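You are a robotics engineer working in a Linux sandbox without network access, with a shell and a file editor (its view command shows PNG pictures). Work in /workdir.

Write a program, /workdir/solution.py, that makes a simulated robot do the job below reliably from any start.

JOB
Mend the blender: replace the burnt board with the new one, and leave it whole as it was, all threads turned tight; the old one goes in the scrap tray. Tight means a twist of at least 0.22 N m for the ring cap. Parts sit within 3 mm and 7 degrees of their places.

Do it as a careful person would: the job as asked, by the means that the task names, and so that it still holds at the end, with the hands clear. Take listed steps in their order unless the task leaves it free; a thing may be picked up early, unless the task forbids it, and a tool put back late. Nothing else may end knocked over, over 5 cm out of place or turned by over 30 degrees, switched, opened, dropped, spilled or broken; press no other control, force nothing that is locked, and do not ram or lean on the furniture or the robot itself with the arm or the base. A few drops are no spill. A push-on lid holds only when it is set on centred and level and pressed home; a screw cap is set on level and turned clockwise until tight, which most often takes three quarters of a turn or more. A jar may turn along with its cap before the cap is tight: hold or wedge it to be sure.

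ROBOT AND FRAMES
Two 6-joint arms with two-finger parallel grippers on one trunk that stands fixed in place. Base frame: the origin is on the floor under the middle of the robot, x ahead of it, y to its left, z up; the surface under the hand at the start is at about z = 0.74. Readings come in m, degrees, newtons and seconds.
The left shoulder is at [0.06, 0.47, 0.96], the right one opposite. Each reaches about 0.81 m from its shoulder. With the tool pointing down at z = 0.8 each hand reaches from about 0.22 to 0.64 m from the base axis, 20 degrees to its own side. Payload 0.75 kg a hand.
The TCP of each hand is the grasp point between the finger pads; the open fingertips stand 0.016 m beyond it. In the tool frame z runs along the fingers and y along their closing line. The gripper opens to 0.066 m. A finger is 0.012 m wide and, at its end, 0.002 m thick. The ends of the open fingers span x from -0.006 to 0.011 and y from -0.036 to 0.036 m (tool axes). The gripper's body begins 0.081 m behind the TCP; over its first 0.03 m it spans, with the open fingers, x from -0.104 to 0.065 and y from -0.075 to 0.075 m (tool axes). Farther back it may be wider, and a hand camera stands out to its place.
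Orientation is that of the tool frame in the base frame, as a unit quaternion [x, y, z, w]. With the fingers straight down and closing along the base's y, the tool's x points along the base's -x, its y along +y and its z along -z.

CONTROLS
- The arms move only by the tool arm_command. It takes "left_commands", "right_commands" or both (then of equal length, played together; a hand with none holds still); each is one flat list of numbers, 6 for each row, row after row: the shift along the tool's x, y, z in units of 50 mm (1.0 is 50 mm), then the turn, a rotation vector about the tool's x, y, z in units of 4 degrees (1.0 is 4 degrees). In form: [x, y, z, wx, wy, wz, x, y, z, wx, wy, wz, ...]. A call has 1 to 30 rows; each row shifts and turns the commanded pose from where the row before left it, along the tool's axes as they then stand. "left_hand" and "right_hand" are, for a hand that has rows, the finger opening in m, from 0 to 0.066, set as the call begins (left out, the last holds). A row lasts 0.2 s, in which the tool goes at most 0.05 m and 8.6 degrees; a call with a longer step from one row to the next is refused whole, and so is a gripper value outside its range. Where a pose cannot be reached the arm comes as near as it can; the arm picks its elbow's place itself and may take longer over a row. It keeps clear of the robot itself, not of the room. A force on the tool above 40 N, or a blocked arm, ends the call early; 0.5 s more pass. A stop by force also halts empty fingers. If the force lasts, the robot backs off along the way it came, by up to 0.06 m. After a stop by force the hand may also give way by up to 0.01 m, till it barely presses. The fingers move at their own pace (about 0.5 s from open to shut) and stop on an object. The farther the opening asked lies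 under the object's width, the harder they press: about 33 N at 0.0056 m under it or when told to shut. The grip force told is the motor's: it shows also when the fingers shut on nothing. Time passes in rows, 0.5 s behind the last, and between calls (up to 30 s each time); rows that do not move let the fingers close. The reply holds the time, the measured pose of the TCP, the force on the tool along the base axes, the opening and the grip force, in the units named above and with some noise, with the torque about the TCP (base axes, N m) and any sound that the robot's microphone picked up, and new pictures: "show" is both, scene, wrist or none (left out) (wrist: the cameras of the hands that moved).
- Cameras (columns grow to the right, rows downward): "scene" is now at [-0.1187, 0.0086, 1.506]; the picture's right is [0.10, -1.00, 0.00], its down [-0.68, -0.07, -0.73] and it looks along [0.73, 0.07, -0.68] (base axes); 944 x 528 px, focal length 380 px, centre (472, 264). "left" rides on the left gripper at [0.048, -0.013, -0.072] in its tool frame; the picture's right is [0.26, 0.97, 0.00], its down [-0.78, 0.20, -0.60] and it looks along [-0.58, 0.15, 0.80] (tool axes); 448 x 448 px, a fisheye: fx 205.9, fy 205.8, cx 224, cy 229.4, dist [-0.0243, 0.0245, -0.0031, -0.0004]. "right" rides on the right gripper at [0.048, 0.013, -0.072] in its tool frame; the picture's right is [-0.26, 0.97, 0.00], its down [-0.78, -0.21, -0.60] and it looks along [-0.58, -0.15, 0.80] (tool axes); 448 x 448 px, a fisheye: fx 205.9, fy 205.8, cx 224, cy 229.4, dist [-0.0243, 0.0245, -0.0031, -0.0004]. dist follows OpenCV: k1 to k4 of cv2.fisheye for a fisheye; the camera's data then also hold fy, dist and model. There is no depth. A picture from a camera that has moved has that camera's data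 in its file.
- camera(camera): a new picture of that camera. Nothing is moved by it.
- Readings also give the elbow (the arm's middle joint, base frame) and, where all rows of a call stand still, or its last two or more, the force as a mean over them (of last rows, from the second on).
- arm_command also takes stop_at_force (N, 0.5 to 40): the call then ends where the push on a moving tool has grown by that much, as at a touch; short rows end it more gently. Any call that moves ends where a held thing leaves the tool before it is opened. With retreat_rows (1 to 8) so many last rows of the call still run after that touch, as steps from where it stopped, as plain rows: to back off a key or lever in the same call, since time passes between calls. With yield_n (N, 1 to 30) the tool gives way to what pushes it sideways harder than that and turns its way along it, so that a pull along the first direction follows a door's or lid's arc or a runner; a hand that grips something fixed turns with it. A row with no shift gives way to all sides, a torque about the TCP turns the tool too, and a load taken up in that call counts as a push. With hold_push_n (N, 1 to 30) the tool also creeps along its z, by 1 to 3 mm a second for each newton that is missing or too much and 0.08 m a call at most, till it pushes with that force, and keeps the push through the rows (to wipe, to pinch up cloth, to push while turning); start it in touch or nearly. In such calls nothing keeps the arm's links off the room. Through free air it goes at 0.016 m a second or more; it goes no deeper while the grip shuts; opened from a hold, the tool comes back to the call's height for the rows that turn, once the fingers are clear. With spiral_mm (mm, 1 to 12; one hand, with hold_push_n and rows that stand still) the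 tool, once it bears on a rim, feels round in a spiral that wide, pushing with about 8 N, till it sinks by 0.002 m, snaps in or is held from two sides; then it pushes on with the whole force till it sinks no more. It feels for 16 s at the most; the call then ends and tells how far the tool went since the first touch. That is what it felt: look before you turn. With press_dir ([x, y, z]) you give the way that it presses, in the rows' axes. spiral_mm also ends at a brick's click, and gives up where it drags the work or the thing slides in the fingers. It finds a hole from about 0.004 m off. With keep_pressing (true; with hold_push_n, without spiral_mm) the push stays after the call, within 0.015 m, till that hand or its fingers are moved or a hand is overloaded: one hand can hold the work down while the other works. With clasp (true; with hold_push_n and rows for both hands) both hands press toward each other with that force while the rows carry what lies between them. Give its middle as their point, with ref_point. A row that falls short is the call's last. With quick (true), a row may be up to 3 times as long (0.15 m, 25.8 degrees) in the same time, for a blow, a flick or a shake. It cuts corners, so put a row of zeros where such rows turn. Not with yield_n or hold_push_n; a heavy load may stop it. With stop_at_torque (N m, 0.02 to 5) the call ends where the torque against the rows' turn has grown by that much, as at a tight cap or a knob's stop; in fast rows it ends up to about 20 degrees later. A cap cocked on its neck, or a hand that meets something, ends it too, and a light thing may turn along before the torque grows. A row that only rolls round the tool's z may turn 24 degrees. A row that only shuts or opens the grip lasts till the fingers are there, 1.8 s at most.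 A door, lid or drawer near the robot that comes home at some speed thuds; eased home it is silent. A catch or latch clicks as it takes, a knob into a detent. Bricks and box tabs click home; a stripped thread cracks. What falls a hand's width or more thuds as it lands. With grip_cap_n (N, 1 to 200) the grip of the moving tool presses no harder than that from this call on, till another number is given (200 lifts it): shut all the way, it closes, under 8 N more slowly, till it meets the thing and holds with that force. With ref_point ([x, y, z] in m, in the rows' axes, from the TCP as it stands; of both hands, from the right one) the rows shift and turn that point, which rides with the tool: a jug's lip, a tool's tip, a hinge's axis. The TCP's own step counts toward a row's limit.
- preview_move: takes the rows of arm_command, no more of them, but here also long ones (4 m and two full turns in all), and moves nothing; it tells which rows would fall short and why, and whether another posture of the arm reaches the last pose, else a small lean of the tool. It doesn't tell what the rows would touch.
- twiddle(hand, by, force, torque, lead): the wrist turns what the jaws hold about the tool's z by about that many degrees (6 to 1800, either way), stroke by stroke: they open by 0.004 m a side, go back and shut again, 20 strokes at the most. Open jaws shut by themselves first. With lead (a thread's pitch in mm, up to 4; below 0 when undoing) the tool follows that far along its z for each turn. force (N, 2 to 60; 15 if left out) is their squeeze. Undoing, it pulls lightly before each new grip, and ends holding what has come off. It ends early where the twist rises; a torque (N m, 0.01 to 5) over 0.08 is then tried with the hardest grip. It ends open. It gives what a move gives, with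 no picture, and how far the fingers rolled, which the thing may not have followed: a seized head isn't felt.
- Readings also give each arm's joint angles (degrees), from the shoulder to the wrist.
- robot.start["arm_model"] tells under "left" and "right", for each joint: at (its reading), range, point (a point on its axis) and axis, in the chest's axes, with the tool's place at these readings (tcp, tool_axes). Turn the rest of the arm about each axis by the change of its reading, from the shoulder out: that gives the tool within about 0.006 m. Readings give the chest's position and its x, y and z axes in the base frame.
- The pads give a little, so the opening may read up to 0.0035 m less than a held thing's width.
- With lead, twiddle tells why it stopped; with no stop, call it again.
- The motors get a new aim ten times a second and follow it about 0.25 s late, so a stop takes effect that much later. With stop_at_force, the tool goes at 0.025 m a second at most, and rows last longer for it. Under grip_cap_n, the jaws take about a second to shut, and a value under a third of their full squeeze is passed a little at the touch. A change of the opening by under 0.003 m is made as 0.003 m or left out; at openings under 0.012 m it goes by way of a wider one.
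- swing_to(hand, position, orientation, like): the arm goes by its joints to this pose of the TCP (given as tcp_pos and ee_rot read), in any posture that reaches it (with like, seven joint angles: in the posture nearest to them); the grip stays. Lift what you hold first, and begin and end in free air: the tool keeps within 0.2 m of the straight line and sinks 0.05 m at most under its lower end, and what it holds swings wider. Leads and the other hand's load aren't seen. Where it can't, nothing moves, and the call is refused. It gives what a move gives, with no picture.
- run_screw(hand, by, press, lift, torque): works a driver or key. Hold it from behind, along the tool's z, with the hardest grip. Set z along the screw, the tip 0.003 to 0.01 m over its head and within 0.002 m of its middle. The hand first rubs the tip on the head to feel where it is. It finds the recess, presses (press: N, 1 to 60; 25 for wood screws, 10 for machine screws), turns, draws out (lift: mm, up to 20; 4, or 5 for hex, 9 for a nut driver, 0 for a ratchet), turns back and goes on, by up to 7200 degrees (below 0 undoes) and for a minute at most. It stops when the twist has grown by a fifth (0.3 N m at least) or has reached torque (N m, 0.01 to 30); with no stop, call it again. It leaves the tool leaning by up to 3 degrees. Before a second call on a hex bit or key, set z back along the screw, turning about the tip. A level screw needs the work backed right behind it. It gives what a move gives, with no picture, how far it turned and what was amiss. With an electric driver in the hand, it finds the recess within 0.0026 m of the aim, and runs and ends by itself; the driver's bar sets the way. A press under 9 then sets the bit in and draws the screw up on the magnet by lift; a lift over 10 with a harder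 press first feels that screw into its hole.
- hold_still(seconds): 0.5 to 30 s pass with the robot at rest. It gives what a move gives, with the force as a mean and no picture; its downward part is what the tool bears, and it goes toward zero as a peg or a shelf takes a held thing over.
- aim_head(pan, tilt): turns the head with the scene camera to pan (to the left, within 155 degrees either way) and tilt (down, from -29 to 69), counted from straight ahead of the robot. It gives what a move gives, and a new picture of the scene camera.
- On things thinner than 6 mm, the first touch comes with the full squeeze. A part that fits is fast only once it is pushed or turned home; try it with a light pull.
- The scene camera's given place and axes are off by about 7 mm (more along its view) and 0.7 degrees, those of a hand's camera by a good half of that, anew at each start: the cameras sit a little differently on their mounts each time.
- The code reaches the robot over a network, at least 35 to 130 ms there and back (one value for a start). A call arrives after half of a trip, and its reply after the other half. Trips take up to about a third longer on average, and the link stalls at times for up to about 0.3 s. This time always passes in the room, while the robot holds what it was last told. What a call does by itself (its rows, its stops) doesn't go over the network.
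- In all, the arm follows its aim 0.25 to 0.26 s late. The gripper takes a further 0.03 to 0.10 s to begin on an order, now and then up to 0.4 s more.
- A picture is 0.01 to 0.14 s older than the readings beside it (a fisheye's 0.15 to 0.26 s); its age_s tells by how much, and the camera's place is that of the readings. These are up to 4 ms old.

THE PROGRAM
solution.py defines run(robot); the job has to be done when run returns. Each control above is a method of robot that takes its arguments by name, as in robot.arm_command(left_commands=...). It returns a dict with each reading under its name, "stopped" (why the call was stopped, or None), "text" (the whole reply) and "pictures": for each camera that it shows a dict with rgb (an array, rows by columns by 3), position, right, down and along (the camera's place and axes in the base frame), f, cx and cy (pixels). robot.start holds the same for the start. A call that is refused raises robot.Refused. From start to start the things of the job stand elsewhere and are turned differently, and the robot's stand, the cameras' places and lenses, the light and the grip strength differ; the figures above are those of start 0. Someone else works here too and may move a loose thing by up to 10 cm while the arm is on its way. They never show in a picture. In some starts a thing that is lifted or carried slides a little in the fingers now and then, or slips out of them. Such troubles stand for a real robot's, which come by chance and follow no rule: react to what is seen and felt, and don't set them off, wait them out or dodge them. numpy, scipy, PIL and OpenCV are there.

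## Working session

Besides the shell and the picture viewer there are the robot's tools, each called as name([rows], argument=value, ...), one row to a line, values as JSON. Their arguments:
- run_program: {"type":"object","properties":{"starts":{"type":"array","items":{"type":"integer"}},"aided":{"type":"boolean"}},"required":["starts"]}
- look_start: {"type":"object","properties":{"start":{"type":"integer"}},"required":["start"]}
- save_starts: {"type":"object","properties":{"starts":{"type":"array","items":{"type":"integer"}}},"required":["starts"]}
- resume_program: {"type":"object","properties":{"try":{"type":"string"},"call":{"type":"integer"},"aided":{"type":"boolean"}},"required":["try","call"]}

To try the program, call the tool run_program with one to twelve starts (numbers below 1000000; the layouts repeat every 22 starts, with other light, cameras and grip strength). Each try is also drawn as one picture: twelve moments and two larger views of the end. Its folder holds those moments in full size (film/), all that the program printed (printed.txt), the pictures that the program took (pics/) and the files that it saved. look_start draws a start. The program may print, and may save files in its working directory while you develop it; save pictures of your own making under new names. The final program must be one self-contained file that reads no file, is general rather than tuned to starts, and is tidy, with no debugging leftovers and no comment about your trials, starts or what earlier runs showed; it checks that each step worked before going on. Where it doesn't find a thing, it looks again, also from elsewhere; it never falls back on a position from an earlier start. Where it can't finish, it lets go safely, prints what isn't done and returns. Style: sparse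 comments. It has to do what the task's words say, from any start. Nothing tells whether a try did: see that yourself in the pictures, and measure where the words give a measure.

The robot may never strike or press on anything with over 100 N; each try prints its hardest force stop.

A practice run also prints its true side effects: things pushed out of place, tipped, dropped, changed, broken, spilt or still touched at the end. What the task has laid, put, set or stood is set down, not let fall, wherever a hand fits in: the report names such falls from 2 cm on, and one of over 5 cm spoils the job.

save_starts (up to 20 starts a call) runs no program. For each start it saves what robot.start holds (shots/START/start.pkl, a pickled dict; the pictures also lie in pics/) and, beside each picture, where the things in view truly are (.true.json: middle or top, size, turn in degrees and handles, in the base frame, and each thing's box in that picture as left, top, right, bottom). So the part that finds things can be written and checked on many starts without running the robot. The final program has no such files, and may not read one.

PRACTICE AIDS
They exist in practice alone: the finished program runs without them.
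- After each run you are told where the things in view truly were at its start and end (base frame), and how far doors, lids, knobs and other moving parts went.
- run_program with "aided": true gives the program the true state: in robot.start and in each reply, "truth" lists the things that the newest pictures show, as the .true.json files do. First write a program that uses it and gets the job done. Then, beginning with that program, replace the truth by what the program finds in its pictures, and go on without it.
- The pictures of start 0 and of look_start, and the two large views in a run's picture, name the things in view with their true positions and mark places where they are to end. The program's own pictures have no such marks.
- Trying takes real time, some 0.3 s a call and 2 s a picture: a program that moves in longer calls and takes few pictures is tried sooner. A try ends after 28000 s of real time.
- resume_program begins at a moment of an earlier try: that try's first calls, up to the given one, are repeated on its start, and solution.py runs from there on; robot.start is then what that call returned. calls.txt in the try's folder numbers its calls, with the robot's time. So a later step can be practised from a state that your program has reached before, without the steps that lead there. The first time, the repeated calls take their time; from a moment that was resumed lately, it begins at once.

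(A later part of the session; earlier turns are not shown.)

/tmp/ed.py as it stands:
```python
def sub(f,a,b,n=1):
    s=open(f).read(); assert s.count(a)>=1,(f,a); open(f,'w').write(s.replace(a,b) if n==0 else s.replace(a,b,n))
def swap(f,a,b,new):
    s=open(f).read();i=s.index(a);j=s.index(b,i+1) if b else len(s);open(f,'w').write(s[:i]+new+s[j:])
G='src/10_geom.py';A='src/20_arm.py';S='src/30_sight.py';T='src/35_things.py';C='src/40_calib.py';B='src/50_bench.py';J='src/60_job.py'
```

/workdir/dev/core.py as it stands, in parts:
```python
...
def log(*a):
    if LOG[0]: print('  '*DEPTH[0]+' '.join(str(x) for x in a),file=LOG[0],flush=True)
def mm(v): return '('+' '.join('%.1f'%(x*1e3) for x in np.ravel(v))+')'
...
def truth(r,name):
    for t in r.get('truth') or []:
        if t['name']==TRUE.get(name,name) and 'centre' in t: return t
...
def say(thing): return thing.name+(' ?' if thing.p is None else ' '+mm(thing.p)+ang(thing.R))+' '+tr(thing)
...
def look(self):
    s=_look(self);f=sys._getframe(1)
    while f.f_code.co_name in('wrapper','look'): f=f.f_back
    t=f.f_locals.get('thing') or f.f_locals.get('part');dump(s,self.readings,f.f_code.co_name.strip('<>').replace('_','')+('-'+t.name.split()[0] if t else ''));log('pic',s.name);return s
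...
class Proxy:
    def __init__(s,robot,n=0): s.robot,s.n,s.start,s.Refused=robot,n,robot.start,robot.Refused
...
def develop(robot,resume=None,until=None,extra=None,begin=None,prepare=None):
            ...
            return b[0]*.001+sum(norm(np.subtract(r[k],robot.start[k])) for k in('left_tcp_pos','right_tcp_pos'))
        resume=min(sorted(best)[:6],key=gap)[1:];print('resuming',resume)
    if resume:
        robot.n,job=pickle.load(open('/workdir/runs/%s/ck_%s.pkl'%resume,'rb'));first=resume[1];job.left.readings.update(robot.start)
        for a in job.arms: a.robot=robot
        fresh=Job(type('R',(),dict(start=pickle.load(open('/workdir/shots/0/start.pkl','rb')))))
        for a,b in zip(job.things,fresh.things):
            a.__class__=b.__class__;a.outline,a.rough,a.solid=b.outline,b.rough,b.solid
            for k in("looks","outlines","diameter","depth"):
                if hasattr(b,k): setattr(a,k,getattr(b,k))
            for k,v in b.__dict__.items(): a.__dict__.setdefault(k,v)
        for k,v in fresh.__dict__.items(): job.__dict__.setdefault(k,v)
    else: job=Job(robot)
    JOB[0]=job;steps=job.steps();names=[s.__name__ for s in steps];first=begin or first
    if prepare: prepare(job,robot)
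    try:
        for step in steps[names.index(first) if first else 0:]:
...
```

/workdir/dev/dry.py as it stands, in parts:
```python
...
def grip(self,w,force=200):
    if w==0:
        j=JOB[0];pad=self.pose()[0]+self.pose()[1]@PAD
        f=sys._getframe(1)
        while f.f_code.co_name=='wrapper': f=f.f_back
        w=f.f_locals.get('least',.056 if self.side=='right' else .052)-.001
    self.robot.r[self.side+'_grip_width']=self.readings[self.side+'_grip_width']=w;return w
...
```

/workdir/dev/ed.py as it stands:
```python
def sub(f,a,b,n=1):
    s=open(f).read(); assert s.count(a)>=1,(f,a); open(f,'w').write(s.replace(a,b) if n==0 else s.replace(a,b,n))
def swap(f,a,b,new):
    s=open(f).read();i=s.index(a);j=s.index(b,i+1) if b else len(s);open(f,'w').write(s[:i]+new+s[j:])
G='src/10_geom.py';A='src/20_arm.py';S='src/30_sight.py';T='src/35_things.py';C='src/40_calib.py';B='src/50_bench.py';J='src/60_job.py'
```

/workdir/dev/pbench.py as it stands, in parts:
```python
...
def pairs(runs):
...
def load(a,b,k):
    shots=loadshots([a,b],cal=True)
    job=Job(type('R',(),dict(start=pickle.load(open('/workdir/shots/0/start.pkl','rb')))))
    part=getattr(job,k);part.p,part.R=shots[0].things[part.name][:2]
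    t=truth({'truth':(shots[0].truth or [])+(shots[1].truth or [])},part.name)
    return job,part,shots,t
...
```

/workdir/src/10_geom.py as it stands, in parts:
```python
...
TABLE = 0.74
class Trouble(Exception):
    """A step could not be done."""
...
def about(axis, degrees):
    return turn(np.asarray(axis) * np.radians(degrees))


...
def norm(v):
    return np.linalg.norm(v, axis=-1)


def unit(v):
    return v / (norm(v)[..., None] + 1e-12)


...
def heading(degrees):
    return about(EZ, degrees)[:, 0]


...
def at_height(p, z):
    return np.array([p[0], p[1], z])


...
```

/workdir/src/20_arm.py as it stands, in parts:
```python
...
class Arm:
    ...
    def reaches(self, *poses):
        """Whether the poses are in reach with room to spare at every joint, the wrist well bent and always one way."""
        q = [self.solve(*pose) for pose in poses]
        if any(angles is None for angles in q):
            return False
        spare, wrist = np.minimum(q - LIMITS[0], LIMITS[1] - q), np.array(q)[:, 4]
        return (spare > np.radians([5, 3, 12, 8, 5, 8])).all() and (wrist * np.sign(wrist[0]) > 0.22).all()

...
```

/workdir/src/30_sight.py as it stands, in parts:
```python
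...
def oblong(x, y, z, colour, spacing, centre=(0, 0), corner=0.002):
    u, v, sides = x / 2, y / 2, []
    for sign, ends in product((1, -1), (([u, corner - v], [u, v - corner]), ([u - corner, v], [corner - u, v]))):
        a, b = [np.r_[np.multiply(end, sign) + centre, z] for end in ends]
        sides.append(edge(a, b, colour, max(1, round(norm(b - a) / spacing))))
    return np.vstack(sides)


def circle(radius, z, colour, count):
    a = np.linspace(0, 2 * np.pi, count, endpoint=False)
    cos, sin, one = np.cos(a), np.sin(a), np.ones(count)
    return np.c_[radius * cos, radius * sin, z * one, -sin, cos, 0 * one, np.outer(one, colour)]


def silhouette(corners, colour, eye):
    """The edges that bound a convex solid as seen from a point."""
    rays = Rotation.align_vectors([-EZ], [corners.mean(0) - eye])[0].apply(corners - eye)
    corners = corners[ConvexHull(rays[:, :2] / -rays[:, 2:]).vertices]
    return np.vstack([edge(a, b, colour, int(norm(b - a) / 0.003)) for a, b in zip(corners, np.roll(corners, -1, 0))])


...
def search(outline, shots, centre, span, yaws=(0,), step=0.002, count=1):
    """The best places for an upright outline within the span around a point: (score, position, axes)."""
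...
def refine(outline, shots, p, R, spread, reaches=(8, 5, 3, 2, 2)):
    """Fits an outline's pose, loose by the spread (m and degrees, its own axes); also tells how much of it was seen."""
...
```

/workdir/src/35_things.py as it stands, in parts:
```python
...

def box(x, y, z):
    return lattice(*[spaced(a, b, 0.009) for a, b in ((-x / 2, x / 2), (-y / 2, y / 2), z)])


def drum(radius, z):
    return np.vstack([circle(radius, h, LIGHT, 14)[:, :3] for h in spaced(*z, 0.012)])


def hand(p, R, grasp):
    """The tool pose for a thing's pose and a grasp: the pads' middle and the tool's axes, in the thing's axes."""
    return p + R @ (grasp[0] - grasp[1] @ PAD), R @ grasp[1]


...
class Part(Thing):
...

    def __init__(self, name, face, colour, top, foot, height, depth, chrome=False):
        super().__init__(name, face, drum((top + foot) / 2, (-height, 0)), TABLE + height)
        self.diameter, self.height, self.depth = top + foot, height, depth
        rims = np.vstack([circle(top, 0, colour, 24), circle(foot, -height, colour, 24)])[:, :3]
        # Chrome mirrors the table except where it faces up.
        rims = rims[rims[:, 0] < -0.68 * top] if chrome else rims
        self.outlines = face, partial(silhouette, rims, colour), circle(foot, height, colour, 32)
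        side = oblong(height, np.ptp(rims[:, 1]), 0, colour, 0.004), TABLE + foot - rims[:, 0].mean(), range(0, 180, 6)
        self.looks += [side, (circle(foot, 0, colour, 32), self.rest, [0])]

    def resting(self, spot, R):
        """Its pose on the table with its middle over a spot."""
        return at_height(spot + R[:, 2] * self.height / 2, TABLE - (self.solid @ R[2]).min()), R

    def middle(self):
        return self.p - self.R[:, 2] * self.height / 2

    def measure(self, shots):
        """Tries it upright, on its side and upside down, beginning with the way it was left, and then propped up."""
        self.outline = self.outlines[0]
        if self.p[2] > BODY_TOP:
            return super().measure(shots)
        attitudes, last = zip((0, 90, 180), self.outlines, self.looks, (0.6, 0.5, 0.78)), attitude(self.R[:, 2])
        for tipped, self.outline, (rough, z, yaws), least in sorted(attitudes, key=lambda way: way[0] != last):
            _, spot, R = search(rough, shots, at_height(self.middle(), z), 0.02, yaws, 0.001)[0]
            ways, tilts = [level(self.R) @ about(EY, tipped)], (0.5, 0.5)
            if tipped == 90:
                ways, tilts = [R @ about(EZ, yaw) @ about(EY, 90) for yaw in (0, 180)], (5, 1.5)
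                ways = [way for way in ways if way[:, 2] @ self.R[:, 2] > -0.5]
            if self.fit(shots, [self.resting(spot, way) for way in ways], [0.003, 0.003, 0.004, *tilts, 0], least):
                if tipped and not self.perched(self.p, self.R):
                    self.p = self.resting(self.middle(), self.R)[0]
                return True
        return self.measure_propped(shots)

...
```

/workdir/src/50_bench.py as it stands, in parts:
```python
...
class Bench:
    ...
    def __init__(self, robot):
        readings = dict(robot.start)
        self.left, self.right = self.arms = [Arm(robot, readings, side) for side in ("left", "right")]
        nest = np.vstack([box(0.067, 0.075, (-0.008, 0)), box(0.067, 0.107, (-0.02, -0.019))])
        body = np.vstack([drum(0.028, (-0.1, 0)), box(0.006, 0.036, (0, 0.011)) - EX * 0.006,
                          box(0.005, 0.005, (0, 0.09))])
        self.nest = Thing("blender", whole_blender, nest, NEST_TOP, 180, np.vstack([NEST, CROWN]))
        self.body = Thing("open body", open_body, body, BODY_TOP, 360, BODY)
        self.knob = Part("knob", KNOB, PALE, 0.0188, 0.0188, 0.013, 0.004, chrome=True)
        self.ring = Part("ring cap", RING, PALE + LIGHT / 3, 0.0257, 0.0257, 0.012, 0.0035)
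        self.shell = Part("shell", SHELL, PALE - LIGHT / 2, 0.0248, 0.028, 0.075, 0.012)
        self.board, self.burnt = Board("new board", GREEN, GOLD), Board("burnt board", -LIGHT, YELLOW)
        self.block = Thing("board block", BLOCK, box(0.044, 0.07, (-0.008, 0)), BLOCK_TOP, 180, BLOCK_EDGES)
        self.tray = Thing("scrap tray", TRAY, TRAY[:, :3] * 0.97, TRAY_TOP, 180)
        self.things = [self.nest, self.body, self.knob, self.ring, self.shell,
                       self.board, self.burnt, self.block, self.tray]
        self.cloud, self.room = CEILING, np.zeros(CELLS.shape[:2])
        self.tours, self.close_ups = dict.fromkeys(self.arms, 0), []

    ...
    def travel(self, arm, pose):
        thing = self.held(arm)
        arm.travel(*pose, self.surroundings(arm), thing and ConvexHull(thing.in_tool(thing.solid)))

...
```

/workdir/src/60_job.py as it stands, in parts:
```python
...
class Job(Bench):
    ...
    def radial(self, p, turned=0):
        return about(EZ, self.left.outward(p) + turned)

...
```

View /tmp/a.png

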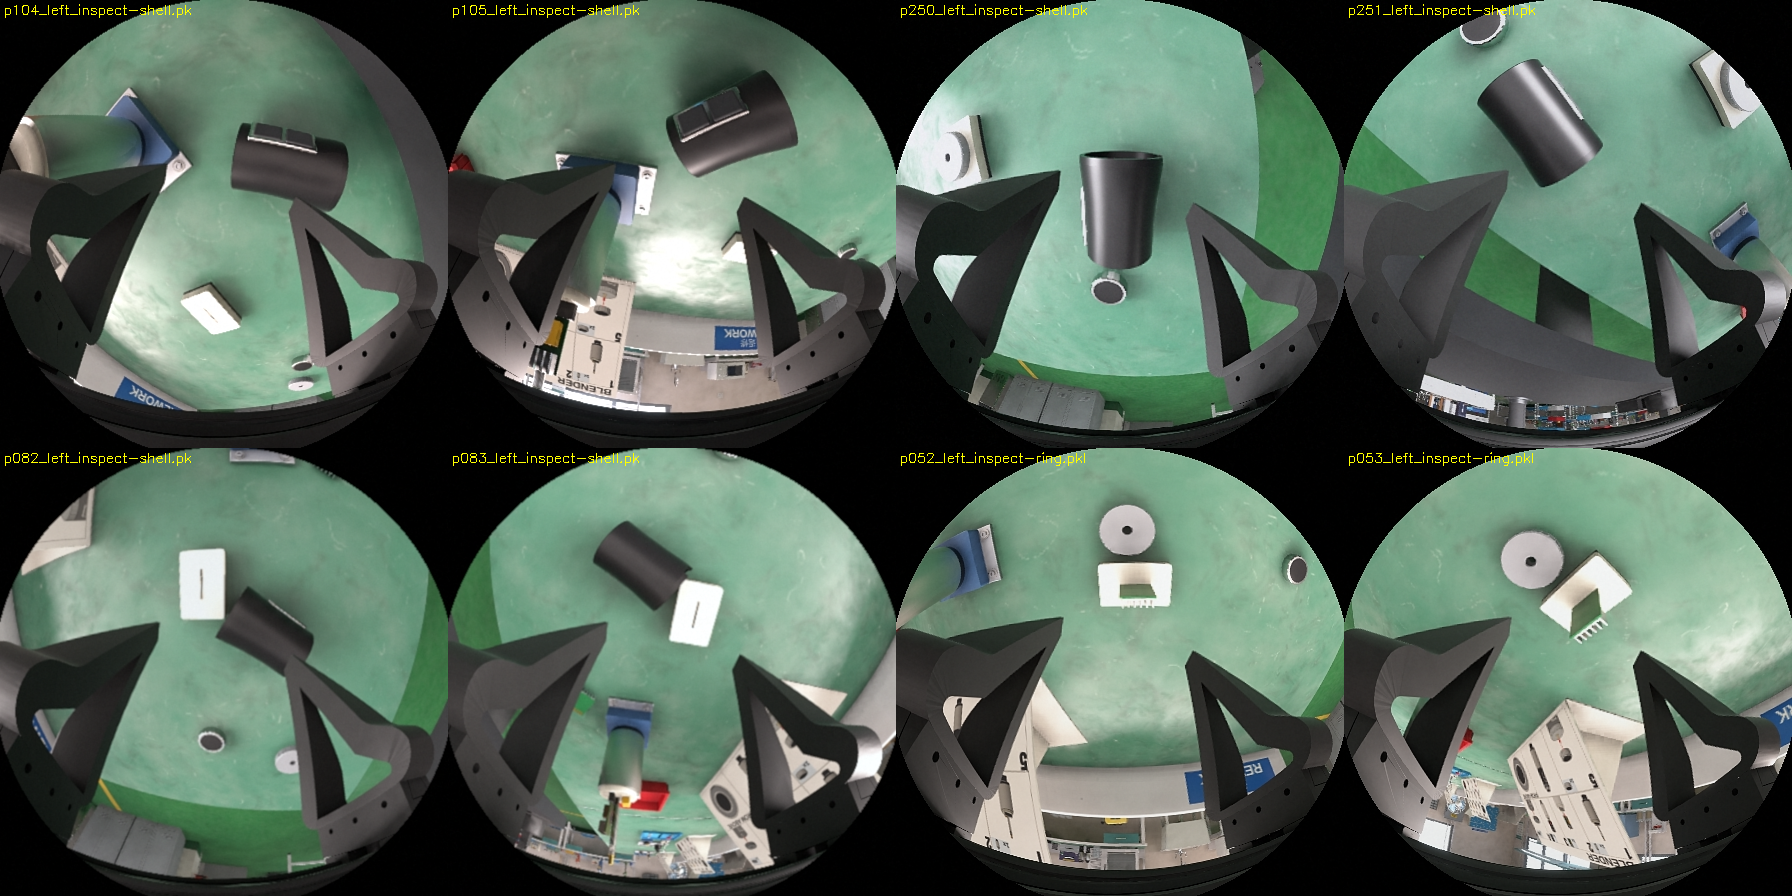

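```bash
cd /workdir && cat > dev/pb4.py <<'E'
from pbench import *
res=pickle.load(open('/tmp/pb_a.pkl','rb'))
P={p[0]:p for p in pairs('091 083 084 085 071 073'.split())}
def waisted(top,waist,foot,h,at,colour):
    a,b,c=[circle(r,z,colour,24)[:,:3] for r,z in((top,0),(waist,-at),(foot,-h))]
    def f(eye):
        halves=np.vstack([silhouette(np.vstack([a,b]),colour,eye),silhouette(np.vstack([b,c]),colour,eye)])
        return halves[abs(halves[:,2]+at)>1e-4]
    return f
def one(r):
    job,part,shots,t=load(*P[r['f']]);rough,z,yaws=part.looks[1]
    _,spot,R=search(rough,shots,at_height(part.middle(),z),0.02,yaws,0.001)[0]
    ways=[R@about(EZ,yaw)@about(EY,90) for yaw in(0,180)];out=[];col=PALE-LIGHT/2
    for o in [part.outlines[1]]+[waisted(.025,w,.028,.075,at,col) for w,at in((.0253,.04),(.0247,.03),(.0255,.05))]:
        out.append([refine(o,shots,*part.resting(spot,w),[0.003,0.003,0.004,5,1.5,0])[0] for w in ways])
    return r['f'].split('runs/')[1][:17],t and round(1e3*norm((r['prior']-t['centre'])[:2])),t and t['tilt'],np.round(out,2).tolist()
if __name__=='__main__':
    rs=[r for r in res if r['k']=='shell' and len(r['out'])>1]
    with mp.Pool(2) as Q: out=Q.map(one,rs)
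    for o in sorted(out,key=lambda o:(o[2]!=92,o[1] or 999)): print(*o)
E
export OMP_NUM_THREADS=1 OPENBLAS_NUM_THREADS=1; cd dev; python pb4.py | sed 's/0\././g; s/, / /g'
```

```text
091_start3/p237_l 2 92 [[.66 .39] [.83 .54] [.85 .52] [.81 .54]]
091_start3/p506_l 2 92 [[.67 .42] [.89 .44] [.91 .4] [.87 .41]]
091_start1/p246_l 3 92 [[.8 .57] [.95 .62] [.94 .56] [.95 .62]]
091_start4/p110_l 3 92 [[.47 .7] [.56 .91] [.55 .9] [.57 .9]]
091_start4/p106_l 4 92 [[.5 .72] [.54 .92] [.51 .97] [.54 .92]]
091_start4/p191_l 4 92 [[.49 .58] [.52 .78] [.49 .8] [.53 .78]]
083_start217/p121 5 92 [[.73 .6] [.87 .6] [.87 .59] [.86 .62]]
091_start2/p122_l 5 92 [[.5 .73] [.61 .92] [.6 .93] [.63 .92]]
091_start2/p166_l 5 92 [[.59 .74] [.54 .83] [.51 .82] [.54 .82]]
091_start4/p189_l 5 92 [[.48 .58] [.5 .77] [.46 .82] [.51 .77]]
091_start1/p076_l 6 92 [[.72 .49] [.9 .51] [.9 .55] [.87 .54]]
091_start1/p250_l 6 92 [[.71 .44] [.9 .51] [.87 .53] [.89 .46]]
091_start2/p074_l 6 92 [[.48 .68] [.6 .93] [.59 .94] [.63 .9]]
091_start1/p252_l 7 92 [[.73 .57] [.91 .65] [.91 .62] [.91 .66]]
084_start247/p087 8 92 [[.56 .7] [.56 .97] [.5 .95] [.63 .96]]
091_start3/p697_l 8 92 [[.78 .56] [.98 .64] [.98 .61] [.97 .65]]
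091_start5/p306_l 8 92 [[.57 .69] [.62 .93] [.6 .92] [.63 .9]]
091_start11/p085_ 9 92 [[.74 .42] [.96 .52] [.96 .52] [.96 .55]]
091_start11/p159_ 9 92 [[.68 .46] [.94 .59] [.96 .54] [.96 .56]]
091_start4/p187_l 10 92 [[.49 .67] [.53 .86] [.48 .84] [.55 .89]]
091_start5/p260_l 10 92 [[.78 .44] [.97 .44] [.97 .42] [.96 .48]]
084_start247/p091 11 92 [[.53 .74] [.52 .92] [.52 .91] [.56 .92]]
091_start11/p131_ 14 92 [[.73 .54] [.76 .57] [.76 .58] [.76 .57]]
084_start259/p102 16 92 [[.54 .67] [.49 .71] [.46 .72] [.51 .65]]
091_start1/p243_l 16 92 [[.47 .51] [.73 .57] [.81 .57] [.8 .6]]
084_start259/p108 20 92 [[.27 .42] [.32 .43] [.31 .41] [.32 .4]]
084_start259/p112 20 92 [[.26 .42] [.31 .44] [.29 .44] [.32 .42]]
084_start259/p116 20 92 [[.28 .4] [.29 .43] [.28 .41] [.3 .4]]
084_start259/p120 20 92 [[.27 .42] [.32 .45] [.32 .42] [.32 .4]]
084_start259/p104 21 92 [[.3 .4] [.31 .43] [.3 .42] [.32 .41]]
084_start259/p106 22 92 [[.54 .62] [.48 .71] [.48 .72] [.51 .69]]
084_start259/p110 22 92 [[.55 .64] [.51 .73] [.49 .76] [.51 .68]]
084_start259/p114 22 92 [[.54 .64] [.5 .74] [.47 .77] [.53 .68]]
084_start259/p118 22 92 [[.53 .62] [.48 .68] [.43 .73] [.47 .62]]
084_start259/p122 22 92 [[.51 .62] [.5 .76] [.45 .76] [.52 .71]]
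091_start11/p082_ 32 92 [[.51 .33] [.49 .35] [.54 .35] [.47 .36]]
083_start217/p119 36 92 [[.28 .27] [.28 .26] [.28 .22] [.28 .26]]
091_start5/p258_l 39 92 [[.21 .17] [.2 .19] [.21 .2] [.21 .18]]
091_start3/p695_l 43 92 [[.1 .11] [.12 .11] [.08 .1] [.11 .1]]
091_start1/p241_l 49 92 [[.15 .19] [.16 .19] [.18 .18] [.18 .19]]
091_start11/p129_ 49 92 [[.34 .31] [.3 .21] [.3 .2] [.31 .18]]
091_start3/p235_l 53 92 [[.41 .29] [.38 .28] [.4 .25] [.38 .27]]
091_start3/p504_l 53 92 [[.38 .28] [.38 .33] [.37 .31] [.36 .24]]
091_start2/p116_l 58 92 [[.33 .27] [.34 .28] [.33 .28] [.34 .29]]
084_start247/p085 60 92 [[.22 .28] [.23 .28] [.24 .29] [.23 .27]]
091_start4/p104_l 65 92 [[.25 .3] [.25 .27] [.27 .28] [.25 .25]]
091_start2/p072_l 66 92 [[.15 .35] [.13 .33] [.15 .33] [.27 .34]]
091_start2/p164_l 70 92 [[.28 .32] [.24 .26] [.28 .22] [.23 .22]]
091_start5/p304_l 78 92 [[.12 .11] [.12 .13] [.11 .12] [.13 .14]]
091_start1/p074_l 79 92 [[.08 .08] [.07 .08] [.09 .06] [.06 .07]]
091_start4/p185_l 84 92 [[.2 .23] [.22 .21] [.2 .18] [.23 .21]]
091_start11/p157_ 88 92 [[.13 .14] [.12 .15] [.14 .13] [.13 .13]]
084_start259/p100 126 92 [[.35 .35] [.37 .32] [.37 .32] [.35 .33]]
091_start2/p118_l 0 92 [[.69 .53] [.97 .61] [.97 .58] [.98 .64]]
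091_start1/p150_l 1 0 [[.25 .28] [.21 .27] [.21 .29] [.22 .26]]
091_start1/p179_l 1 0 [[.27 .26] [.27 .28] [.28 .28] [.25 .23]]
091_start1/p124_l 5 0 [[.16 .16] [.15 .15] [.14 .13] [.15 .14]]
091_start5/p076_l 7 0 [[.2 .2] [.17 .2] [.16 .19] [.14 .18]]
091_start3/p229_l 53 0 [[.1 .08] [.09 .12] [.1 .11] [.1 .1]]
091_start11/p076_ 85 0 [[.14 .12] [.14 .11] [.12 .11] [.14 .11]]
084_start244/p078 86 0 [[.05 .06] [.04 .07] [.04 .07] [.04 .07]]
083_start237/p103 90 0 [[.06 .05] [.05 .05] [.06 .05] [.05 .05]]
083_start220/p085 93 0 [[.03 .03] [.03 .02] [.02 .01] [.02 .03]]
083_start241/p103 94 0 [[.01 .02] [.02 .02] [.02 .02] [.02 .01]]
084_start251/p050 211 0 [[.21 .24] [.17 .22] [.28 .25] [.17 .25]]
084_start251/p052 320 0 [[.27 .26] [.26 .25] [.25 .28] [.26 .25]]
084_start251/p054 536 0 [[.35 .34] [.37 .36] [.38 .35] [.35 .37]]
071_start6/p000_l None None [[.9 .61] [.95 .67] [.96 .62] [.96 .67]]
071_start6/p002_l None None [[.56 .73] [.65 .97] [.65 .96] [.65 .97]]
071_start6/p004_l None None [[.58 .71] [.6 .96] [.55 .97] [.56 .97]]
071_start6/p008_l None None [[.47 .69] [.61 .93] [.6 .94] [.63 .91]]
073_start6/p000_l None None [[.93 .6] [.97 .68] [.96 .64] [.96 .67]]
073_start6/p004_l None None [[.72 .58] [.93 .64] [.92 .62] [.94 .67]]
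073_start6/p008_l None None [[.04 .03] [.03 .05] [.04 .04] [.04 .04]]
073_start6/p010_l None None [[.24 .24] [.22 .23] [.22 .22] [.24 .23]]
073_start6/p014_l None None [[.26 .57] [.31 .54] [.33 .51] [.28 .55]]
```

```bash
cd /workdir && python - <<'E'
import sys; sys.path.insert(0,'dev')
from ed import *
swap(T,'    def __init__(self, name, face, colour, top, foot','    def resting(self, spot, R):','''    def __init__(self, name, face, colour, radii, height, depth, chrome=False):
        top, foot = radii[0], radii[-1]
        super().__init__(name, face, drum((top + foot) / 2, (-height, 0)), TABLE + height)
        self.diameter, self.height, self.depth, self.tapered = top + foot, height, depth, top != foot
        rims = [circle(r, z, colour, 24)[:, :3] for r, z in zip(radii, np.linspace(0, -height, len(radii)))]
        # Chrome mirrors the table except where it faces up.
        rims = np.array([rim[rim[:, 0] < -0.68 * top] if chrome else rim for rim in rims])
        self.outlines = face, partial(flank, rims, colour), circle(foot, height, colour, 32)
        width, z = np.ptp(rims[..., 1]), TABLE + foot - rims[..., 0].mean()
        self.looks += [(oblong(height, width, 0, colour, 0.004), z, range(0, 180, 6)),
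                       (circle(foot, 0, colour, 32), self.rest, [0])]

''')
sub(T,'''def box(x, y, z):''','''def flank(rims, colour, eye):
    """The edges that bound a round solid, given by its rims from top to foot, as seen from the side."""
    edges = np.vstack([silhouette(np.vstack(band), colour, eye) for band in zip(rims, rims[1:])])
    return edges[(abs(edges[:, 2:3] - rims[1:-1, 0, 2]) > 1e-4).all(1)]


def box(x, y, z):''')
sub(T,"(0.6, 0.5, 0.78)","(0.6, 0.55, 0.78)")
sub(T,"ways = [way for way in ways if way[:, 2] @ self.R[:, 2] > -0.5]","ways = [way for way in ways if self.tapered or way[:, 2] @ self.R[:, 2] > -0.5]")
sub(B,"PALE, 0.0188, 0.0188, 0.013","PALE, (0.0188, 0.0188), 0.013")
sub(B,"0.0257, 0.0257, 0.012","(0.0257, 0.0257), 0.012")
sub(B,"0.0248, 0.028, 0.075","(0.0248, 0.0251, 0.028), 0.075")
E
sed -i 's/for k in("looks","outlines","diameter","depth")/for k in("looks","outlines","diameter","depth","tapered")/' dev/core.py
export OMP_NUM_THREADS=1 OPENBLAS_NUM_THREADS=1; N=2 python dev/pbench.py 091 083 084 085 071 073 2>&1 | sed 's/np.float64//g' | grep -v "true tilt 0 z 0.7[47][67] seen 0 \|None z None seen 0 False \[((0.9" | tail -40
```

```text
WRONG 071_start6/p000_le shell true tilt None z None seen 92 False [((0.12), 0), ((0.96), 90)]
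WRONG 071_start6/p002_le shell true tilt None z None seen 92 False [((0.94), 90)]
WRONG 071_start6/p004_le shell true tilt None z None seen 91 False [((0.12), 0), ((0.96), 90)]
WRONG 071_start6/p008_le shell true tilt None z None seen 92 False [((0.92), 90)]
WRONG 071_start6/p030_le ring true tilt None z None seen 180 False [((0.97), 180)]
WRONG 073_start6/p000_le shell true tilt None z None seen 92 False [((0.15), 0), ((0.96), 90)]
WRONG 073_start6/p004_le shell true tilt None z None seen 92 False [((0.9), 90)]
WRONG 073_start6/p010_le shell true tilt None z None seen 180 False [((0.48), 0), ((0.23), 90), ((0.95), 180)]
WRONG 084_start243/p108_ ring true tilt None z None seen 180 False [((0.98), 180)]
MISSED 084_start259/p104_ shell true tilt 92 z 0.767 seen 91 False [((0.43), 90), ((0.11), 0), ((0.14), 180), ((0.26), 90), ((0.16), 180)]
MISSED 084_start259/p108_ shell true tilt 92 z 0.767 seen 91 False [((0.42), 90), ((0.12), 0), ((0.12), 180), ((0.2), 0), ((0.18), 180)]
MISSED 084_start259/p112_ shell true tilt 92 z 0.767 seen 91 False [((0.43), 90), ((0.14), 0), ((0.16), 180), ((0.16), 0), ((0.17), 180)]
MISSED 084_start259/p116_ shell true tilt 92 z 0.767 seen 91 False [((0.42), 90), ((0.13), 0), ((0.14), 180), ((0.16), 0), ((0.17), 180)]
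MISSED 084_start259/p120_ shell true tilt 92 z 0.767 seen 91 False [((0.42), 90), ((0.14), 0), ((0.08), 180), ((0.16), 0), ((0.15), 180)]
WRONG 091_start1/p227_le knob true tilt 15 z 0.751 seen 0 (-0.4 0.7 -2.1) [((0.77), 0)]
WRONG 091_start11/p066_l knob true tilt 90 z 0.759 seen 90 (-7.9 -3.1 -0.2) [((0.8), 90)]
WRONG 091_start5/p044_le ring true tilt 33 z 0.759 seen 22 (0.9 0.2 -2.6) [((0.34), 0), ((0.11), 90), ((0.38), 180), ((0.63), 0)]
{'good': 272, 'absent': 77, 'WRONG': 28, 'MISSED': 5} cpu max 0.9
```

```bash
cd /workdir && cat >> dev/core.py <<'E'

def over_block(chance=.4):
    """development only: lets round parts go over the board block, to exercise the recovery"""
    def prepare(job,robot):
        rng=np.random.default_rng(int(np.asarray(robot.start['pictures']['left']['rgb'],np.int64).sum()));fired=set();left=job.left
        def hook(name):
            g=getattr(Job,name)
            def f(s,part,*a,**k):
                if (name,part.name) not in fired:
                    fired.add((name,part.name))
                    if rng.random()<chance:
                        for _ in range(20):
                            d=heading(rng.uniform(0,360));d=d/max(abs(d[0])/.022,abs(d[1])/.035)
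                            spot=s.block.p+s.block.R@(d+unit(d)*rng.uniform(-.012,.006))
                            p=at_height(spot,(.825 if name=='park' else .785)+part.height+rng.uniform(0,.04));pose=hand(p,s.radial(p),part.grasp)
                            if left.reaches(pose): break
                        else: return g(s,part,*a,**k)
                        s.travel(left,pose);left.grip(OPEN);left.grip(0);r=left.look();t=truth(left.readings,part.name)
                        print('  [drop]',name,part.name,t and (mm((t['centre']-s.block.p)@s.block.R),t['tilt']));log('!! DROP',say(part))
                        raise Trouble('dropped')
                return g(s,part,*a,**k)
            setattr(Job,name,f)
        hook('park');hook('bring')
    return prepare
E
cat > solution.py <<'E'
import sys; sys.path.insert(0,'/workdir/dev')
from core import *
def run(robot): develop(robot,prepare=over_block(.45))
E
```

```text
(no output)
```

run_program(starts=[0,1,2,3,5,6,7,8,9,11], aided=true)

```text
start 0: the program ran to its end; ended at 2130 s after 1081 calls; force stops 0; side effects: none; picture: runs/092_start0/film.png
truly, at the start (base frame, m): new board middle [0.519, -0.025, 0.744], turned 36.0 degrees; handle shell middle [0.42, 0.07, 0.903], turned -90.0 degrees; ring cap middle [0.42, 0.07, 0.947], turned -90.0 degrees; top knob middle [0.42, 0.07, 0.96], turned -90.0 degrees; scrap tray top [0.46, -0.23, 0.744], turned -90.0 degrees; blender body middle [0.42, 0.07, 0.854], turned -90.0 degrees; scrap tray middle [0.46, -0.23, 0.757], turned -90.0 degrees
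truly, at the end (base frame, m): handle shell middle [0.42, 0.071, 0.903], turned -87.0 degrees; ring cap middle [0.42, 0.07, 0.947], turned 58.0 degrees; top knob middle [0.42, 0.07, 0.96], turned -90.0 degrees; burnt board middle [0.463, -0.228, 0.749], turned 120.0 degrees; scrap tray top [0.46, -0.23, 0.744], turned -90.0 degrees
  [drop] bring ring cap ('(-18.6 6.7 4.7)', 0)
fit_ring: dropped
DONE 2130.4 1081 107

start 1: the program ran to its end; ended at 3568 s after 1929 calls; force stops 0; side effects: none; picture: runs/092_start1/film.png
truly, at the start (base frame, m): new board middle [0.456, -0.015, 0.744], turned -156.0 degrees; handle shell middle [0.47, 0.12, 0.903], turned -90.0 degrees; ring cap middle [0.47, 0.12, 0.947], turned -90.0 degrees; top knob middle [0.47, 0.12, 0.96], turned -90.0 degrees; scrap tray top [0.51, -0.18, 0.744], turned -90.0 degrees; blender body middle [0.47, 0.12, 0.854], turned -90.0 degrees; scrap tray middle [0.51, -0.18, 0.757], turned -90.0 degrees; board block middle [0.53, 0.32, 0.748], turned -90.0 degrees
truly, at the end (base frame, m): handle shell middle [0.47, 0.12, 0.903], turned -90.0 degrees; ring cap middle [0.47, 0.12, 0.947], turned 5.0 degrees; top knob middle [0.47, 0.12, 0.96], turned -83.0 degrees; burnt board middle [0.511, -0.181, 0.749], turned 124.0 degrees; scrap tray top [0.511, -0.18, 0.744], turned -90.0 degrees; board block middle [0.53, 0.32, 0.748], turned -91.0 degrees
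  [drop] park knob ('(-24.8 -1.6 0.0)', 49)
remove_knob: dropped
fit_shell: the shell is not where it was
fit_ring: left arm: stopped in row 17 (left hand): the held thing left the tool; the commanded pose is now the measured one
fit_ring: the ring cap does not get tight
DONE 3567.8 1929 143

start 2: the program ran to its end; ended at 2248 s after 1158 calls; force stops 0; side effects: none; picture: runs/092_start2/film.png
truly, at the start (base frame, m): new board middle [0.625, 0.343, 0.744], turned 22.0 degrees; handle shell middle [0.47, 0.17, 0.903], turned -90.0 degrees; ring cap middle [0.47, 0.17, 0.947], turned -90.0 degrees; top knob middle [0.47, 0.17, 0.96], turned -90.0 degrees; scrap tray top [0.51, -0.13, 0.744], turned -90.0 degrees; blender body middle [0.47, 0.17, 0.854], turned -90.0 degrees
truly, at the end (base frame, m): handle shell middle [0.47, 0.17, 0.903], turned -91.0 degrees; ring cap middle [0.47, 0.17, 0.947], turned 55.0 degrees; top knob middle [0.47, 0.17, 0.96], turned -90.0 degrees; burnt board middle [0.51, -0.131, 0.749], turned 172.0 degrees; scrap tray top [0.51, -0.13, 0.744], turned -90.0 degrees; board block middle [0.53, 0.37, 0.748], turned -90.0 degrees
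  [drop] bring shell ('(41.9 -84.9 8.3)', 92)
fit_shell: dropped
DONE 2247.7 1158 114

start 3: the program ran to its end; ended at 2206 s after 1178 calls; force stops 0; side effects: none; picture: runs/092_start3/film.png
truly, at the start (base frame, m): new board middle [0.637, 0.375, 0.744], turned 8.0 degrees; handle shell middle [0.52, 0.17, 0.903], turned -90.0 degrees; ring cap middle [0.52, 0.17, 0.947], turned -90.0 degrees; top knob middle [0.52, 0.17, 0.96], turned -90.0 degrees; scrap tray top [0.56, -0.13, 0.744], turned -90.0 degrees; blender body middle [0.52, 0.17, 0.854], turned -90.0 degrees; scrap tray middle [0.56, -0.13, 0.757], turned -90.0 degrees
truly, at the end (base frame, m): handle shell middle [0.52, 0.17, 0.903], turned -90.0 degrees; ring cap middle [0.52, 0.17, 0.947], turned -10.0 degrees; top knob middle [0.52, 0.17, 0.96], turned -91.0 degrees; burnt board middle [0.562, -0.13, 0.749], turned -116.0 degrees; scrap tray top [0.56, -0.131, 0.744], turned -90.0 degrees; board block middle [0.58, 0.37, 0.748], turned -91.0 degrees
  [drop] bring ring cap ('(15.6 -50.0 -0.4)', 34)
fit_ring: dropped
  [drop] bring knob ('(8.8 19.0 3.8)', 0)
fit_knob: dropped
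DONE 2206.4 1178 115

start 5: the program ran to its end; ended at 3386 s after 1834 calls; force stops 0; side effects: none; picture: runs/092_start5/film.png
truly, at the start (base frame, m): new board middle [0.654, 0.311, 0.744], turned 85.0 degrees; handle shell middle [0.47, 0.12, 0.903], turned -90.0 degrees; ring cap middle [0.47, 0.12, 0.947], turned -90.0 degrees; top knob middle [0.47, 0.12, 0.96], turned -90.0 degrees; scrap tray top [0.51, -0.18, 0.744], turned -90.0 degrees; blender body middle [0.47, 0.12, 0.854], turned -90.0 degrees; scrap tray middle [0.51, -0.18, 0.757], turned -90.0 degrees; board block middle [0.53, 0.32, 0.748], turned -90.0 degrees
truly, at the end (base frame, m): handle shell middle [0.47, 0.12, 0.903], turned -92.0 degrees; ring cap middle [0.47, 0.12, 0.947], turned 84.0 degrees; top knob middle [0.47, 0.12, 0.96], turned -94.0 degrees; burnt board middle [0.513, -0.179, 0.749], turned 123.0 degrees; scrap tray top [0.51, -0.18, 0.744], turned -90.0 degrees; board block middle [0.526, 0.32, 0.748], turned -91.0 degrees
  [drop] park ring cap ('(-91.8 -13.5 -12.4)', 180)
remove_ring: dropped
fit_ring: the ring cap does not get tight
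  [drop] bring knob ('(72.1 -20.1 -13.8)', 0)
fit_knob: dropped
DONE 3386.2 1834 131

start 6: the program ran to its end; ended at 3244 s after 1671 calls; force stops 0; side effects: none; picture: runs/092_start6/film.png
truly, at the start (base frame, m): new board middle [0.481, 0.225, 0.744], turned 4.0 degrees; handle shell middle [0.42, 0.12, 0.903], turned -90.0 degrees; ring cap middle [0.42, 0.12, 0.947], turned -90.0 degrees; top knob middle [0.42, 0.12, 0.96], turned -90.0 degrees; scrap tray top [0.46, -0.18, 0.744], turned -90.0 degrees; blender body middle [0.42, 0.12, 0.854], turned -90.0 degrees; scrap tray middle [0.46, -0.18, 0.757], turned -90.0 degrees; board block middle [0.48, 0.32, 0.748], turned -90.0 degrees
truly, at the end (base frame, m): handle shell middle [0.419, 0.12, 0.903], turned -88.0 degrees; ring cap middle [0.42, 0.12, 0.947], turned -78.0 degrees; top knob middle [0.42, 0.12, 0.96], turned -104.0 degrees; burnt board middle [0.462, -0.179, 0.749], turned 126.0 degrees; scrap tray top [0.46, -0.18, 0.744], turned -90.0 degrees; board block middle [0.48, 0.32, 0.748], turned -91.0 degrees
  [drop] park knob ('(17.5 32.4 5.4)', 0)
remove_knob: dropped
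  [drop] park ring cap ('(58.2 86.6 -3.7)', 19)
remove_ring: dropped
  [drop] park shell ('(48.2 -90.5 19.2)', 180)
remove_shell: dropped
  [drop] bring knob ('(-13.4 9.0 5.7)', 0)
fit_knob: dropped
DONE 3244.2 1671 199

start 7: the program ran to its end; ended at 2078 s after 1048 calls; force stops 0; side effects: none; picture: runs/092_start7/film.png
truly, at the start (base frame, m): new board middle [0.534, 0.157, 0.744], turned -180.0 degrees; handle shell middle [0.42, 0.12, 0.903], turned -90.0 degrees; ring cap middle [0.42, 0.12, 0.947], turned -90.0 degrees; top knob middle [0.42, 0.12, 0.96], turned -90.0 degrees; scrap tray top [0.46, -0.18, 0.744], turned -90.0 degrees; blender body middle [0.42, 0.12, 0.854], turned -90.0 degrees; scrap tray middle [0.46, -0.18, 0.757], turned -90.0 degrees; board block middle [0.48, 0.32, 0.748], turned -90.0 degrees
truly, at the end (base frame, m): handle shell middle [0.42, 0.12, 0.903], turned -89.0 degrees; ring cap middle [0.42, 0.12, 0.947], turned 69.0 degrees; top knob middle [0.42, 0.12, 0.96], turned -92.0 degrees; burnt board middle [0.462, -0.178, 0.749], turned 126.0 degrees; scrap tray top [0.46, -0.18, 0.744], turned -90.0 degrees; board block middle [0.48, 0.32, 0.748], turned -91.0 degrees
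  [drop] bring ring cap ('(-17.3 35.2 3.7)', 3)
fit_ring: dropped
DONE 2078.1 1048 108

start 8: the program ran to its end; ended at 3104 s after 1569 calls; force stops 0; side effects: none; picture: runs/092_start8/film.png
truly, at the start (base frame, m): new board middle [0.441, 0.385, 0.744], turned 62.0 degrees; handle shell middle [0.52, 0.17, 0.903], turned -90.0 degrees; ring cap middle [0.52, 0.17, 0.947], turned -90.0 degrees; top knob middle [0.52, 0.17, 0.96], turned -90.0 degrees; scrap tray top [0.56, -0.13, 0.744], turned -90.0 degrees; blender body middle [0.52, 0.17, 0.854], turned -90.0 degrees; board block middle [0.58, 0.37, 0.748], turned -90.0 degrees
truly, at the end (base frame, m): handle shell middle [0.52, 0.17, 0.903], turned -94.0 degrees; ring cap middle [0.52, 0.17, 0.947], turned 53.0 degrees; top knob middle [0.52, 0.17, 0.96], turned -91.0 degrees; burnt board middle [0.563, -0.129, 0.749], turned 169.0 degrees; scrap tray top [0.56, -0.13, 0.744], turned -90.0 degrees
  [drop] park knob ('(-35.3 9.9 0.9)', 51)
remove_knob: dropped
  [drop] park shell ('(-35.6 -100.1 8.9)', 92)
remove_shell: dropped
remove_shell: the shell is not to be found
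fit_board: the knob is not where it was
  [drop] bring ring cap ('(0.9 -21.2 4.0)', 0)
fit_ring: dropped
DONE 3104.2 1569 198

start 9: the program ran to its end; ended at 3664 s after 1769 calls; force stops 0; side effects: rw block tipped; rw block was pushed out of place; picture: runs/092_start9/film.png
truly, at the start (base frame, m): new board middle [0.51, 0.174, 0.744], turned -121.0 degrees; handle shell middle [0.47, 0.07, 0.903], turned -90.0 degrees; ring cap middle [0.47, 0.07, 0.947], turned -90.0 degrees; top knob middle [0.47, 0.07, 0.96], turned -90.0 degrees; scrap tray top [0.51, -0.23, 0.744], turned -90.0 degrees; blender body middle [0.47, 0.07, 0.854], turned -90.0 degrees; board block middle [0.53, 0.27, 0.748], turned -90.0 degrees; scrap tray middle [0.51, -0.23, 0.757], turned -90.0 degrees
truly, at the end (base frame, m): new board middle [0.446, 0.333, 0.756], turned 50.0 degrees; handle shell middle [0.375, 0.369, 0.777], turned -130.0 degrees; ring cap middle [0.374, 0.459, 0.746], turned 23.0 degrees; top knob middle [0.496, 0.46, 0.746], turned -46.0 degrees; burnt board middle [0.514, -0.228, 0.749], turned 119.0 degrees; scrap tray top [0.51, -0.23, 0.744], turned -90.0 degrees; blender body middle [0.47, 0.07, 0.855], turned -87.0 degrees; leaflet middle [0.766, -0.199, 0.873], turned -76.0 degrees; board block middle [0.463, 0.319, 0.763], turned -133.0 degrees; scrap tray middle [0.51, -0.23, 0.757], turned -90.0 degrees
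  [drop] park ring cap ('(53.3 -12.3 -11.8)', 180)
remove_ring: dropped
  [drop] park shell ('(11.5 3.7 36.3)', 0)
remove_shell: dropped
fit_board: the board block is not to be found
fit_board: the board block is not to be found
fit_board: the board block is not to be found
fit_board: the board block is not to be found
fit_board: the board block is not to be found
fit_board: the board block is not to be found
fit_board: the board block is not to be found
FAILED in fit_board Trouble('given up')

start 11: the program ran to its end; ended at 2265 s after 1138 calls; force stops 0; side effects: none; picture: runs/092_start11/film.png
truly, at the start (base frame, m): new board middle [0.39, 0.204, 0.744], turned 148.0 degrees; handle shell middle [0.47, 0.17, 0.903], turned -90.0 degrees; ring cap middle [0.47, 0.17, 0.947], turned -90.0 degrees; top knob middle [0.47, 0.17, 0.96], turned -90.0 degrees; scrap tray top [0.51, -0.13, 0.744], turned -90.0 degrees; blender body middle [0.47, 0.17, 0.854], turned -90.0 degrees; board block middle [0.53, 0.37, 0.748], turned -90.0 degrees; scrap tray middle [0.51, -0.13, 0.757], turned -90.0 degrees
truly, at the end (base frame, m): handle shell middle [0.47, 0.17, 0.903], turned -90.0 degrees; ring cap middle [0.47, 0.17, 0.947], turned 69.0 degrees; top knob middle [0.47, 0.17, 0.96], turned -91.0 degrees; burnt board middle [0.514, -0.135, 0.749], turned 175.0 degrees; scrap tray top [0.512, -0.13, 0.744], turned -90.0 degrees; board block middle [0.531, 0.37, 0.748], turned -91.0 degrees
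  [drop] park knob ('(92.1 49.2 -10.4)', 0)
remove_knob: dropped
  [drop] park shell ('(-100.6 -60.0 11.2)', 92)
remove_shell: dropped
  [drop] bring ring cap ('(-7.9 22.8 5.8)', 0)
fit_ring: dropped
DONE 2265.0 1138 117
```

```bash
cd /workdir && L=$(grep -n "CHECKPOINT fit_board" runs/092_start9/log.txt | cut -d: -f1); tail -n +$L runs/092_start9/log.txt | grep -v "refine\|search\|find\|grip -> . (0.066\|^ *inspect [a-z]\|^ *glance [a-z]" | head -64 | cut -c1-170; ls runs/092_start9/*.pkl | sed -n 's/.*\/p0\([6-9][0-9]\)_/\1_/p' | tr '\n' ' ' | cut -c1-900
```

```text
== CHECKPOINT fit_board call 554 t 1129.8 real 488 cpu 31
    travel -> r (330.5 -542.5 1080.0) err (4.0 0.2 -1.3) q [-13. -16. 104.  -3.  91.   0.]
    travel -> l (578.6 260.6 910.4) err (1.1 3.5 8.4) q [22. 45. 47.  0. 85. 61.]
    pic 69
    travel -> l (571.6 253.6 910.4) err (1.1 1.3 4.9) q [  23.   45.   47.   -0.   85. -102.]
    pic 70
  inspect -> True ring cap (574.5 257.7 750.6)[yaw -22.4 z [-0.  -0.1 89.9]] TRUE [0.578, 0.258, 0.746] yaw 108.0 tilt 180 z [0.74, 0.752]
    travel -> l (527.1 295.1 897.7) err (-0.5 -0.1 -7.1) q [16. 27. 86. 13. 58. 74.]
    pic 71
    travel -> l (530.1 269.3 900.9) err (1.3 0.9 9.0) q [ 23.  34.  69.  -0.  74. -82.]
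    pic 72
  inspect -> True shell (531.8 274.3 831.7)[yaw -23.0 z [ 0.2  0.5 89.4]] TRUE [0.536, 0.274, 0.794] yaw -56.0 tilt 0 z [0.757, 0.832]
take shell (531.8 274.3 831.7)[yaw -23.0 z [ 0.2  0.5 89.4]] TRUE [0.536, 0.274, 0.794] yaw -56.0 tilt 0 z [0.757, 0.832]
  travel -> l (535.1 272.9 871.2) err (1.7 -1.4 13.0) q [23. 36. 71. -0. 71.  2.]
  line -> l (535.1 272.9 863.2) err (-0.1 -0.0 -1.6) F [2.1, -0.7, 2.5] Tz -0.04
  pic 73
  glance -> None shell (531.5 274.2 832.0)[yaw -23.0 z [ 0.2  0.5 89.4]] TRUE [0.536, 0.274, 0.794] yaw -56.0 tilt 0 z [0.757, 0.832]
  line -> l (534.3 273.0 849.7) err (-0.7 0.3 -0.2) F [6.1, -2.5, 0.3] Tz -0.05
  lower (534.8 272.8 831.5)
    line -> l (534.8 272.8 846.5) err (0.1 -0.1 -0.2) F [-10.1, 4.7, 0.8] Tz 0.02
    line -> l (534.9 272.8 843.2) err (1.0 -0.5 1.2) F [-5.3, 2.5, 2.2] Tz -0.03
    line -> l (535.0 272.7 840.2) err (1.3 -0.3 -0.4) F [-6.3, 2.7, 1.1] Tz 0.02
    line -> l (535.1 272.7 836.8) err (-0.1 0.2 1.2) F [-0.4, 1.0, 1.9] Tz 0.01
    line -> l (535.1 272.7 833.8) err (0.5 0.1 -0.4) F [-5.9, 1.4, 2.0] Tz -0.02
    line -> l (535.1 272.7 831.5) err (0.2 0.2 -0.6) F [-3.3, 1.3, 2.9] Tz -0.02
  lower -> (-0.7)
  grip -> l (0,) 0.0502 24.8N
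take -> None shell (531.5 274.2 832.0)[yaw -23.0 z [ 0.2  0.5 89.4]] TRUE [0.536, 0.274, 0.795] yaw -56.0 tilt 0 z [0.757, 0.832]
line -> l (534.6 272.9 861.2) err (-0.5 -0.1 0.1) F [-0.7, 0.3, -5.1] Tz 0.01
put shell grasp (-0.5 0.0 -12.2)
  travel -> l (369.4 366.7 859.2) err (0.8 -1.0 -3.2) q [ 19.   8. 122.  -1.  49. -78.]
  check_hold shell grasp (-0.5 0.0 -12.2)
    pic 74
  check_hold ->  shell (370.9 370.1 857.7)[yaw -100.0 z [ 0.1 -0.7 89.3]] TRUE [0.375, 0.369, 0.82] yaw -132.0 tilt 1 z [0.782, 0.859] grasp (0.6 0.1 -13.1)
  line -> l (369.3 365.6 829.3) err (0.8 -0.3 1.2) F [1.1, 0.6, 3.7] Tz 0.02
  lower (369.3 365.6 813.3)
    line -> l (369.3 365.6 827.5) err (0.4 -0.2 1.4) F [1.8, -0.1, 3.1] Tz 0.04
    line -> l (369.3 365.6 824.5) err (-0.3 -0.0 -0.7) F [0.4, -0.4, 2.7] Tz -0.01
    line -> l (369.3 365.6 820.9) err (0.0 -0.1 -0.7) F [0.7, -0.4, 2.5] Tz -0.01
    line -> l (369.3 365.6 817.1) err (0.5 -0.3 0.2) F [1.3, -0.5, 3.3] Tz -0.01
    line -> l (369.3 365.6 814.1) err (0.5 0.2 -0.7) F [1.4, -0.5, 5.4] Tz 0.03
    line -> l (369.3 365.6 810.4) err (0.4 0.5 2.5) F [0.4, 0.0, 16.7] Tz -0.05
  lower -> (-0.3)
  let_go shell grasp (0.6 0.1 -13.1)
    grip -> l (0.0659,) 0.0660 0.1N
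  let_go -> None shell (370.0 370.0 815.0)[yaw -100.0 z [ 0.  0. 90.]] TRUE [0.375, 0.369, 0.777] yaw -130.0 tilt 0 z [0.74, 0.815]
put -> None shell (370.0 370.0 815.0)[yaw -100.0 z [ 0.  0. 90.]] TRUE [0.375, 0.369, 0.777] yaw -130.0 tilt 0 z [0.74, 0.815]
    travel -> l (363.7 390.6 881.8) err (1.0 -0.1 -3.2) q [  7.  -2. 131.  18.  42.  64.]
    pic 75
    travel -> l (368.9 365.1 885.0) err (-0.6 1.3 3.1) q [ 19.   3. 122.   0.  53. -82.]
    pic 76
  inspect -> True shell (370.0 369.3 812.9)[yaw -100.0 z [ 0.   0.1 89.9]] TRUE [0.375, 0.369, 0.777] yaw -130.0 tilt 0 z [0.74, 0.815]
    travel -> l (456.8 79.7 941.9) err (0.6 0.1 12.1) q [45. 30. 68. -0. 64.  2.]
    pic 77
    travel -> l (453.0 70.3 941.9) err (0.6 0.5 8.0) q [ 49.  36.  59. -12.  73.  54.]
    pic 78
  inspect -> True open body (465.7 70.2 873.0)[yaw 2.7 z [ 0.2 -0.1 89.7]] TRUE [0.47, 0.07, 0.855] yaw -87.0 tilt 0 z [0.746, 0.963]
    travel -> l (502.0 256.5 864.6) err (-0.2 -1.6 6.7) q [ 31.  27.  90. -14.  53.   2.]
    pic 79
    travel -> l (509.1 320.9 854.2) err (0.3 -0.5 -5.4) q [  8.  25. 103.  38.  42. -24.]
    pic 80
  inspect -> False board block (524.6 270.2 757.7)[yaw 0.2 z [ 0.1 -0.1 89.9]] TRUE [0.463, 0.319, 0.763] yaw -133.0 tilt 119 z [0.74, 0.787]
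    travel -> l (584.6 248.1 827.0) err (3.5 -1.1 12.0) q [23. 52. 49.  0. 76.  2.]
    pic 81
60_left_checkhold-burnt.pkl 61_right_inspect-scrap.pkl 62_right_inspect-scrap.pkl 63_right_inspect-burnt.pkl 64_right_inspect-burnt.pkl 65_right_take-burnt.pkl 66_right_checkhold-burnt.pkl 67_right_inspect-burnt.pkl 68_right_inspect-burnt.pkl 69_left_inspect-ring.pkl 70_left_inspect-ring.pkl 71_left_inspect-shell.pkl 72_left_inspect-shell.pkl 73_left_take-shell.pkl 74_left_checkhold-shell.pkl 75_left_inspect-shell.pkl 76_left_inspect-shell.pkl 77_left_inspect-open.pkl 78_left_inspect-open.pkl 79_left_inspect-board.pkl 80_left_inspect-board.pkl 81_left_inspect-board.pkl 82_left_inspect-board.pkl 83_left_inspect-board.pkl 84_left_inspect-board.pkl 85_left_lookaround.pkl 86_left_lookaround.pkl 87_left_lookaround.pkl 88_left_lookaround.pkl 89_left_lookaround.pkl 90_left_lookaround.pkl 91_left_lookaround.pkl 92_left_lookaround.pkl 93_left_lookaround.pkl 94_left_lookaround.pkl 95_left_lookarou
```

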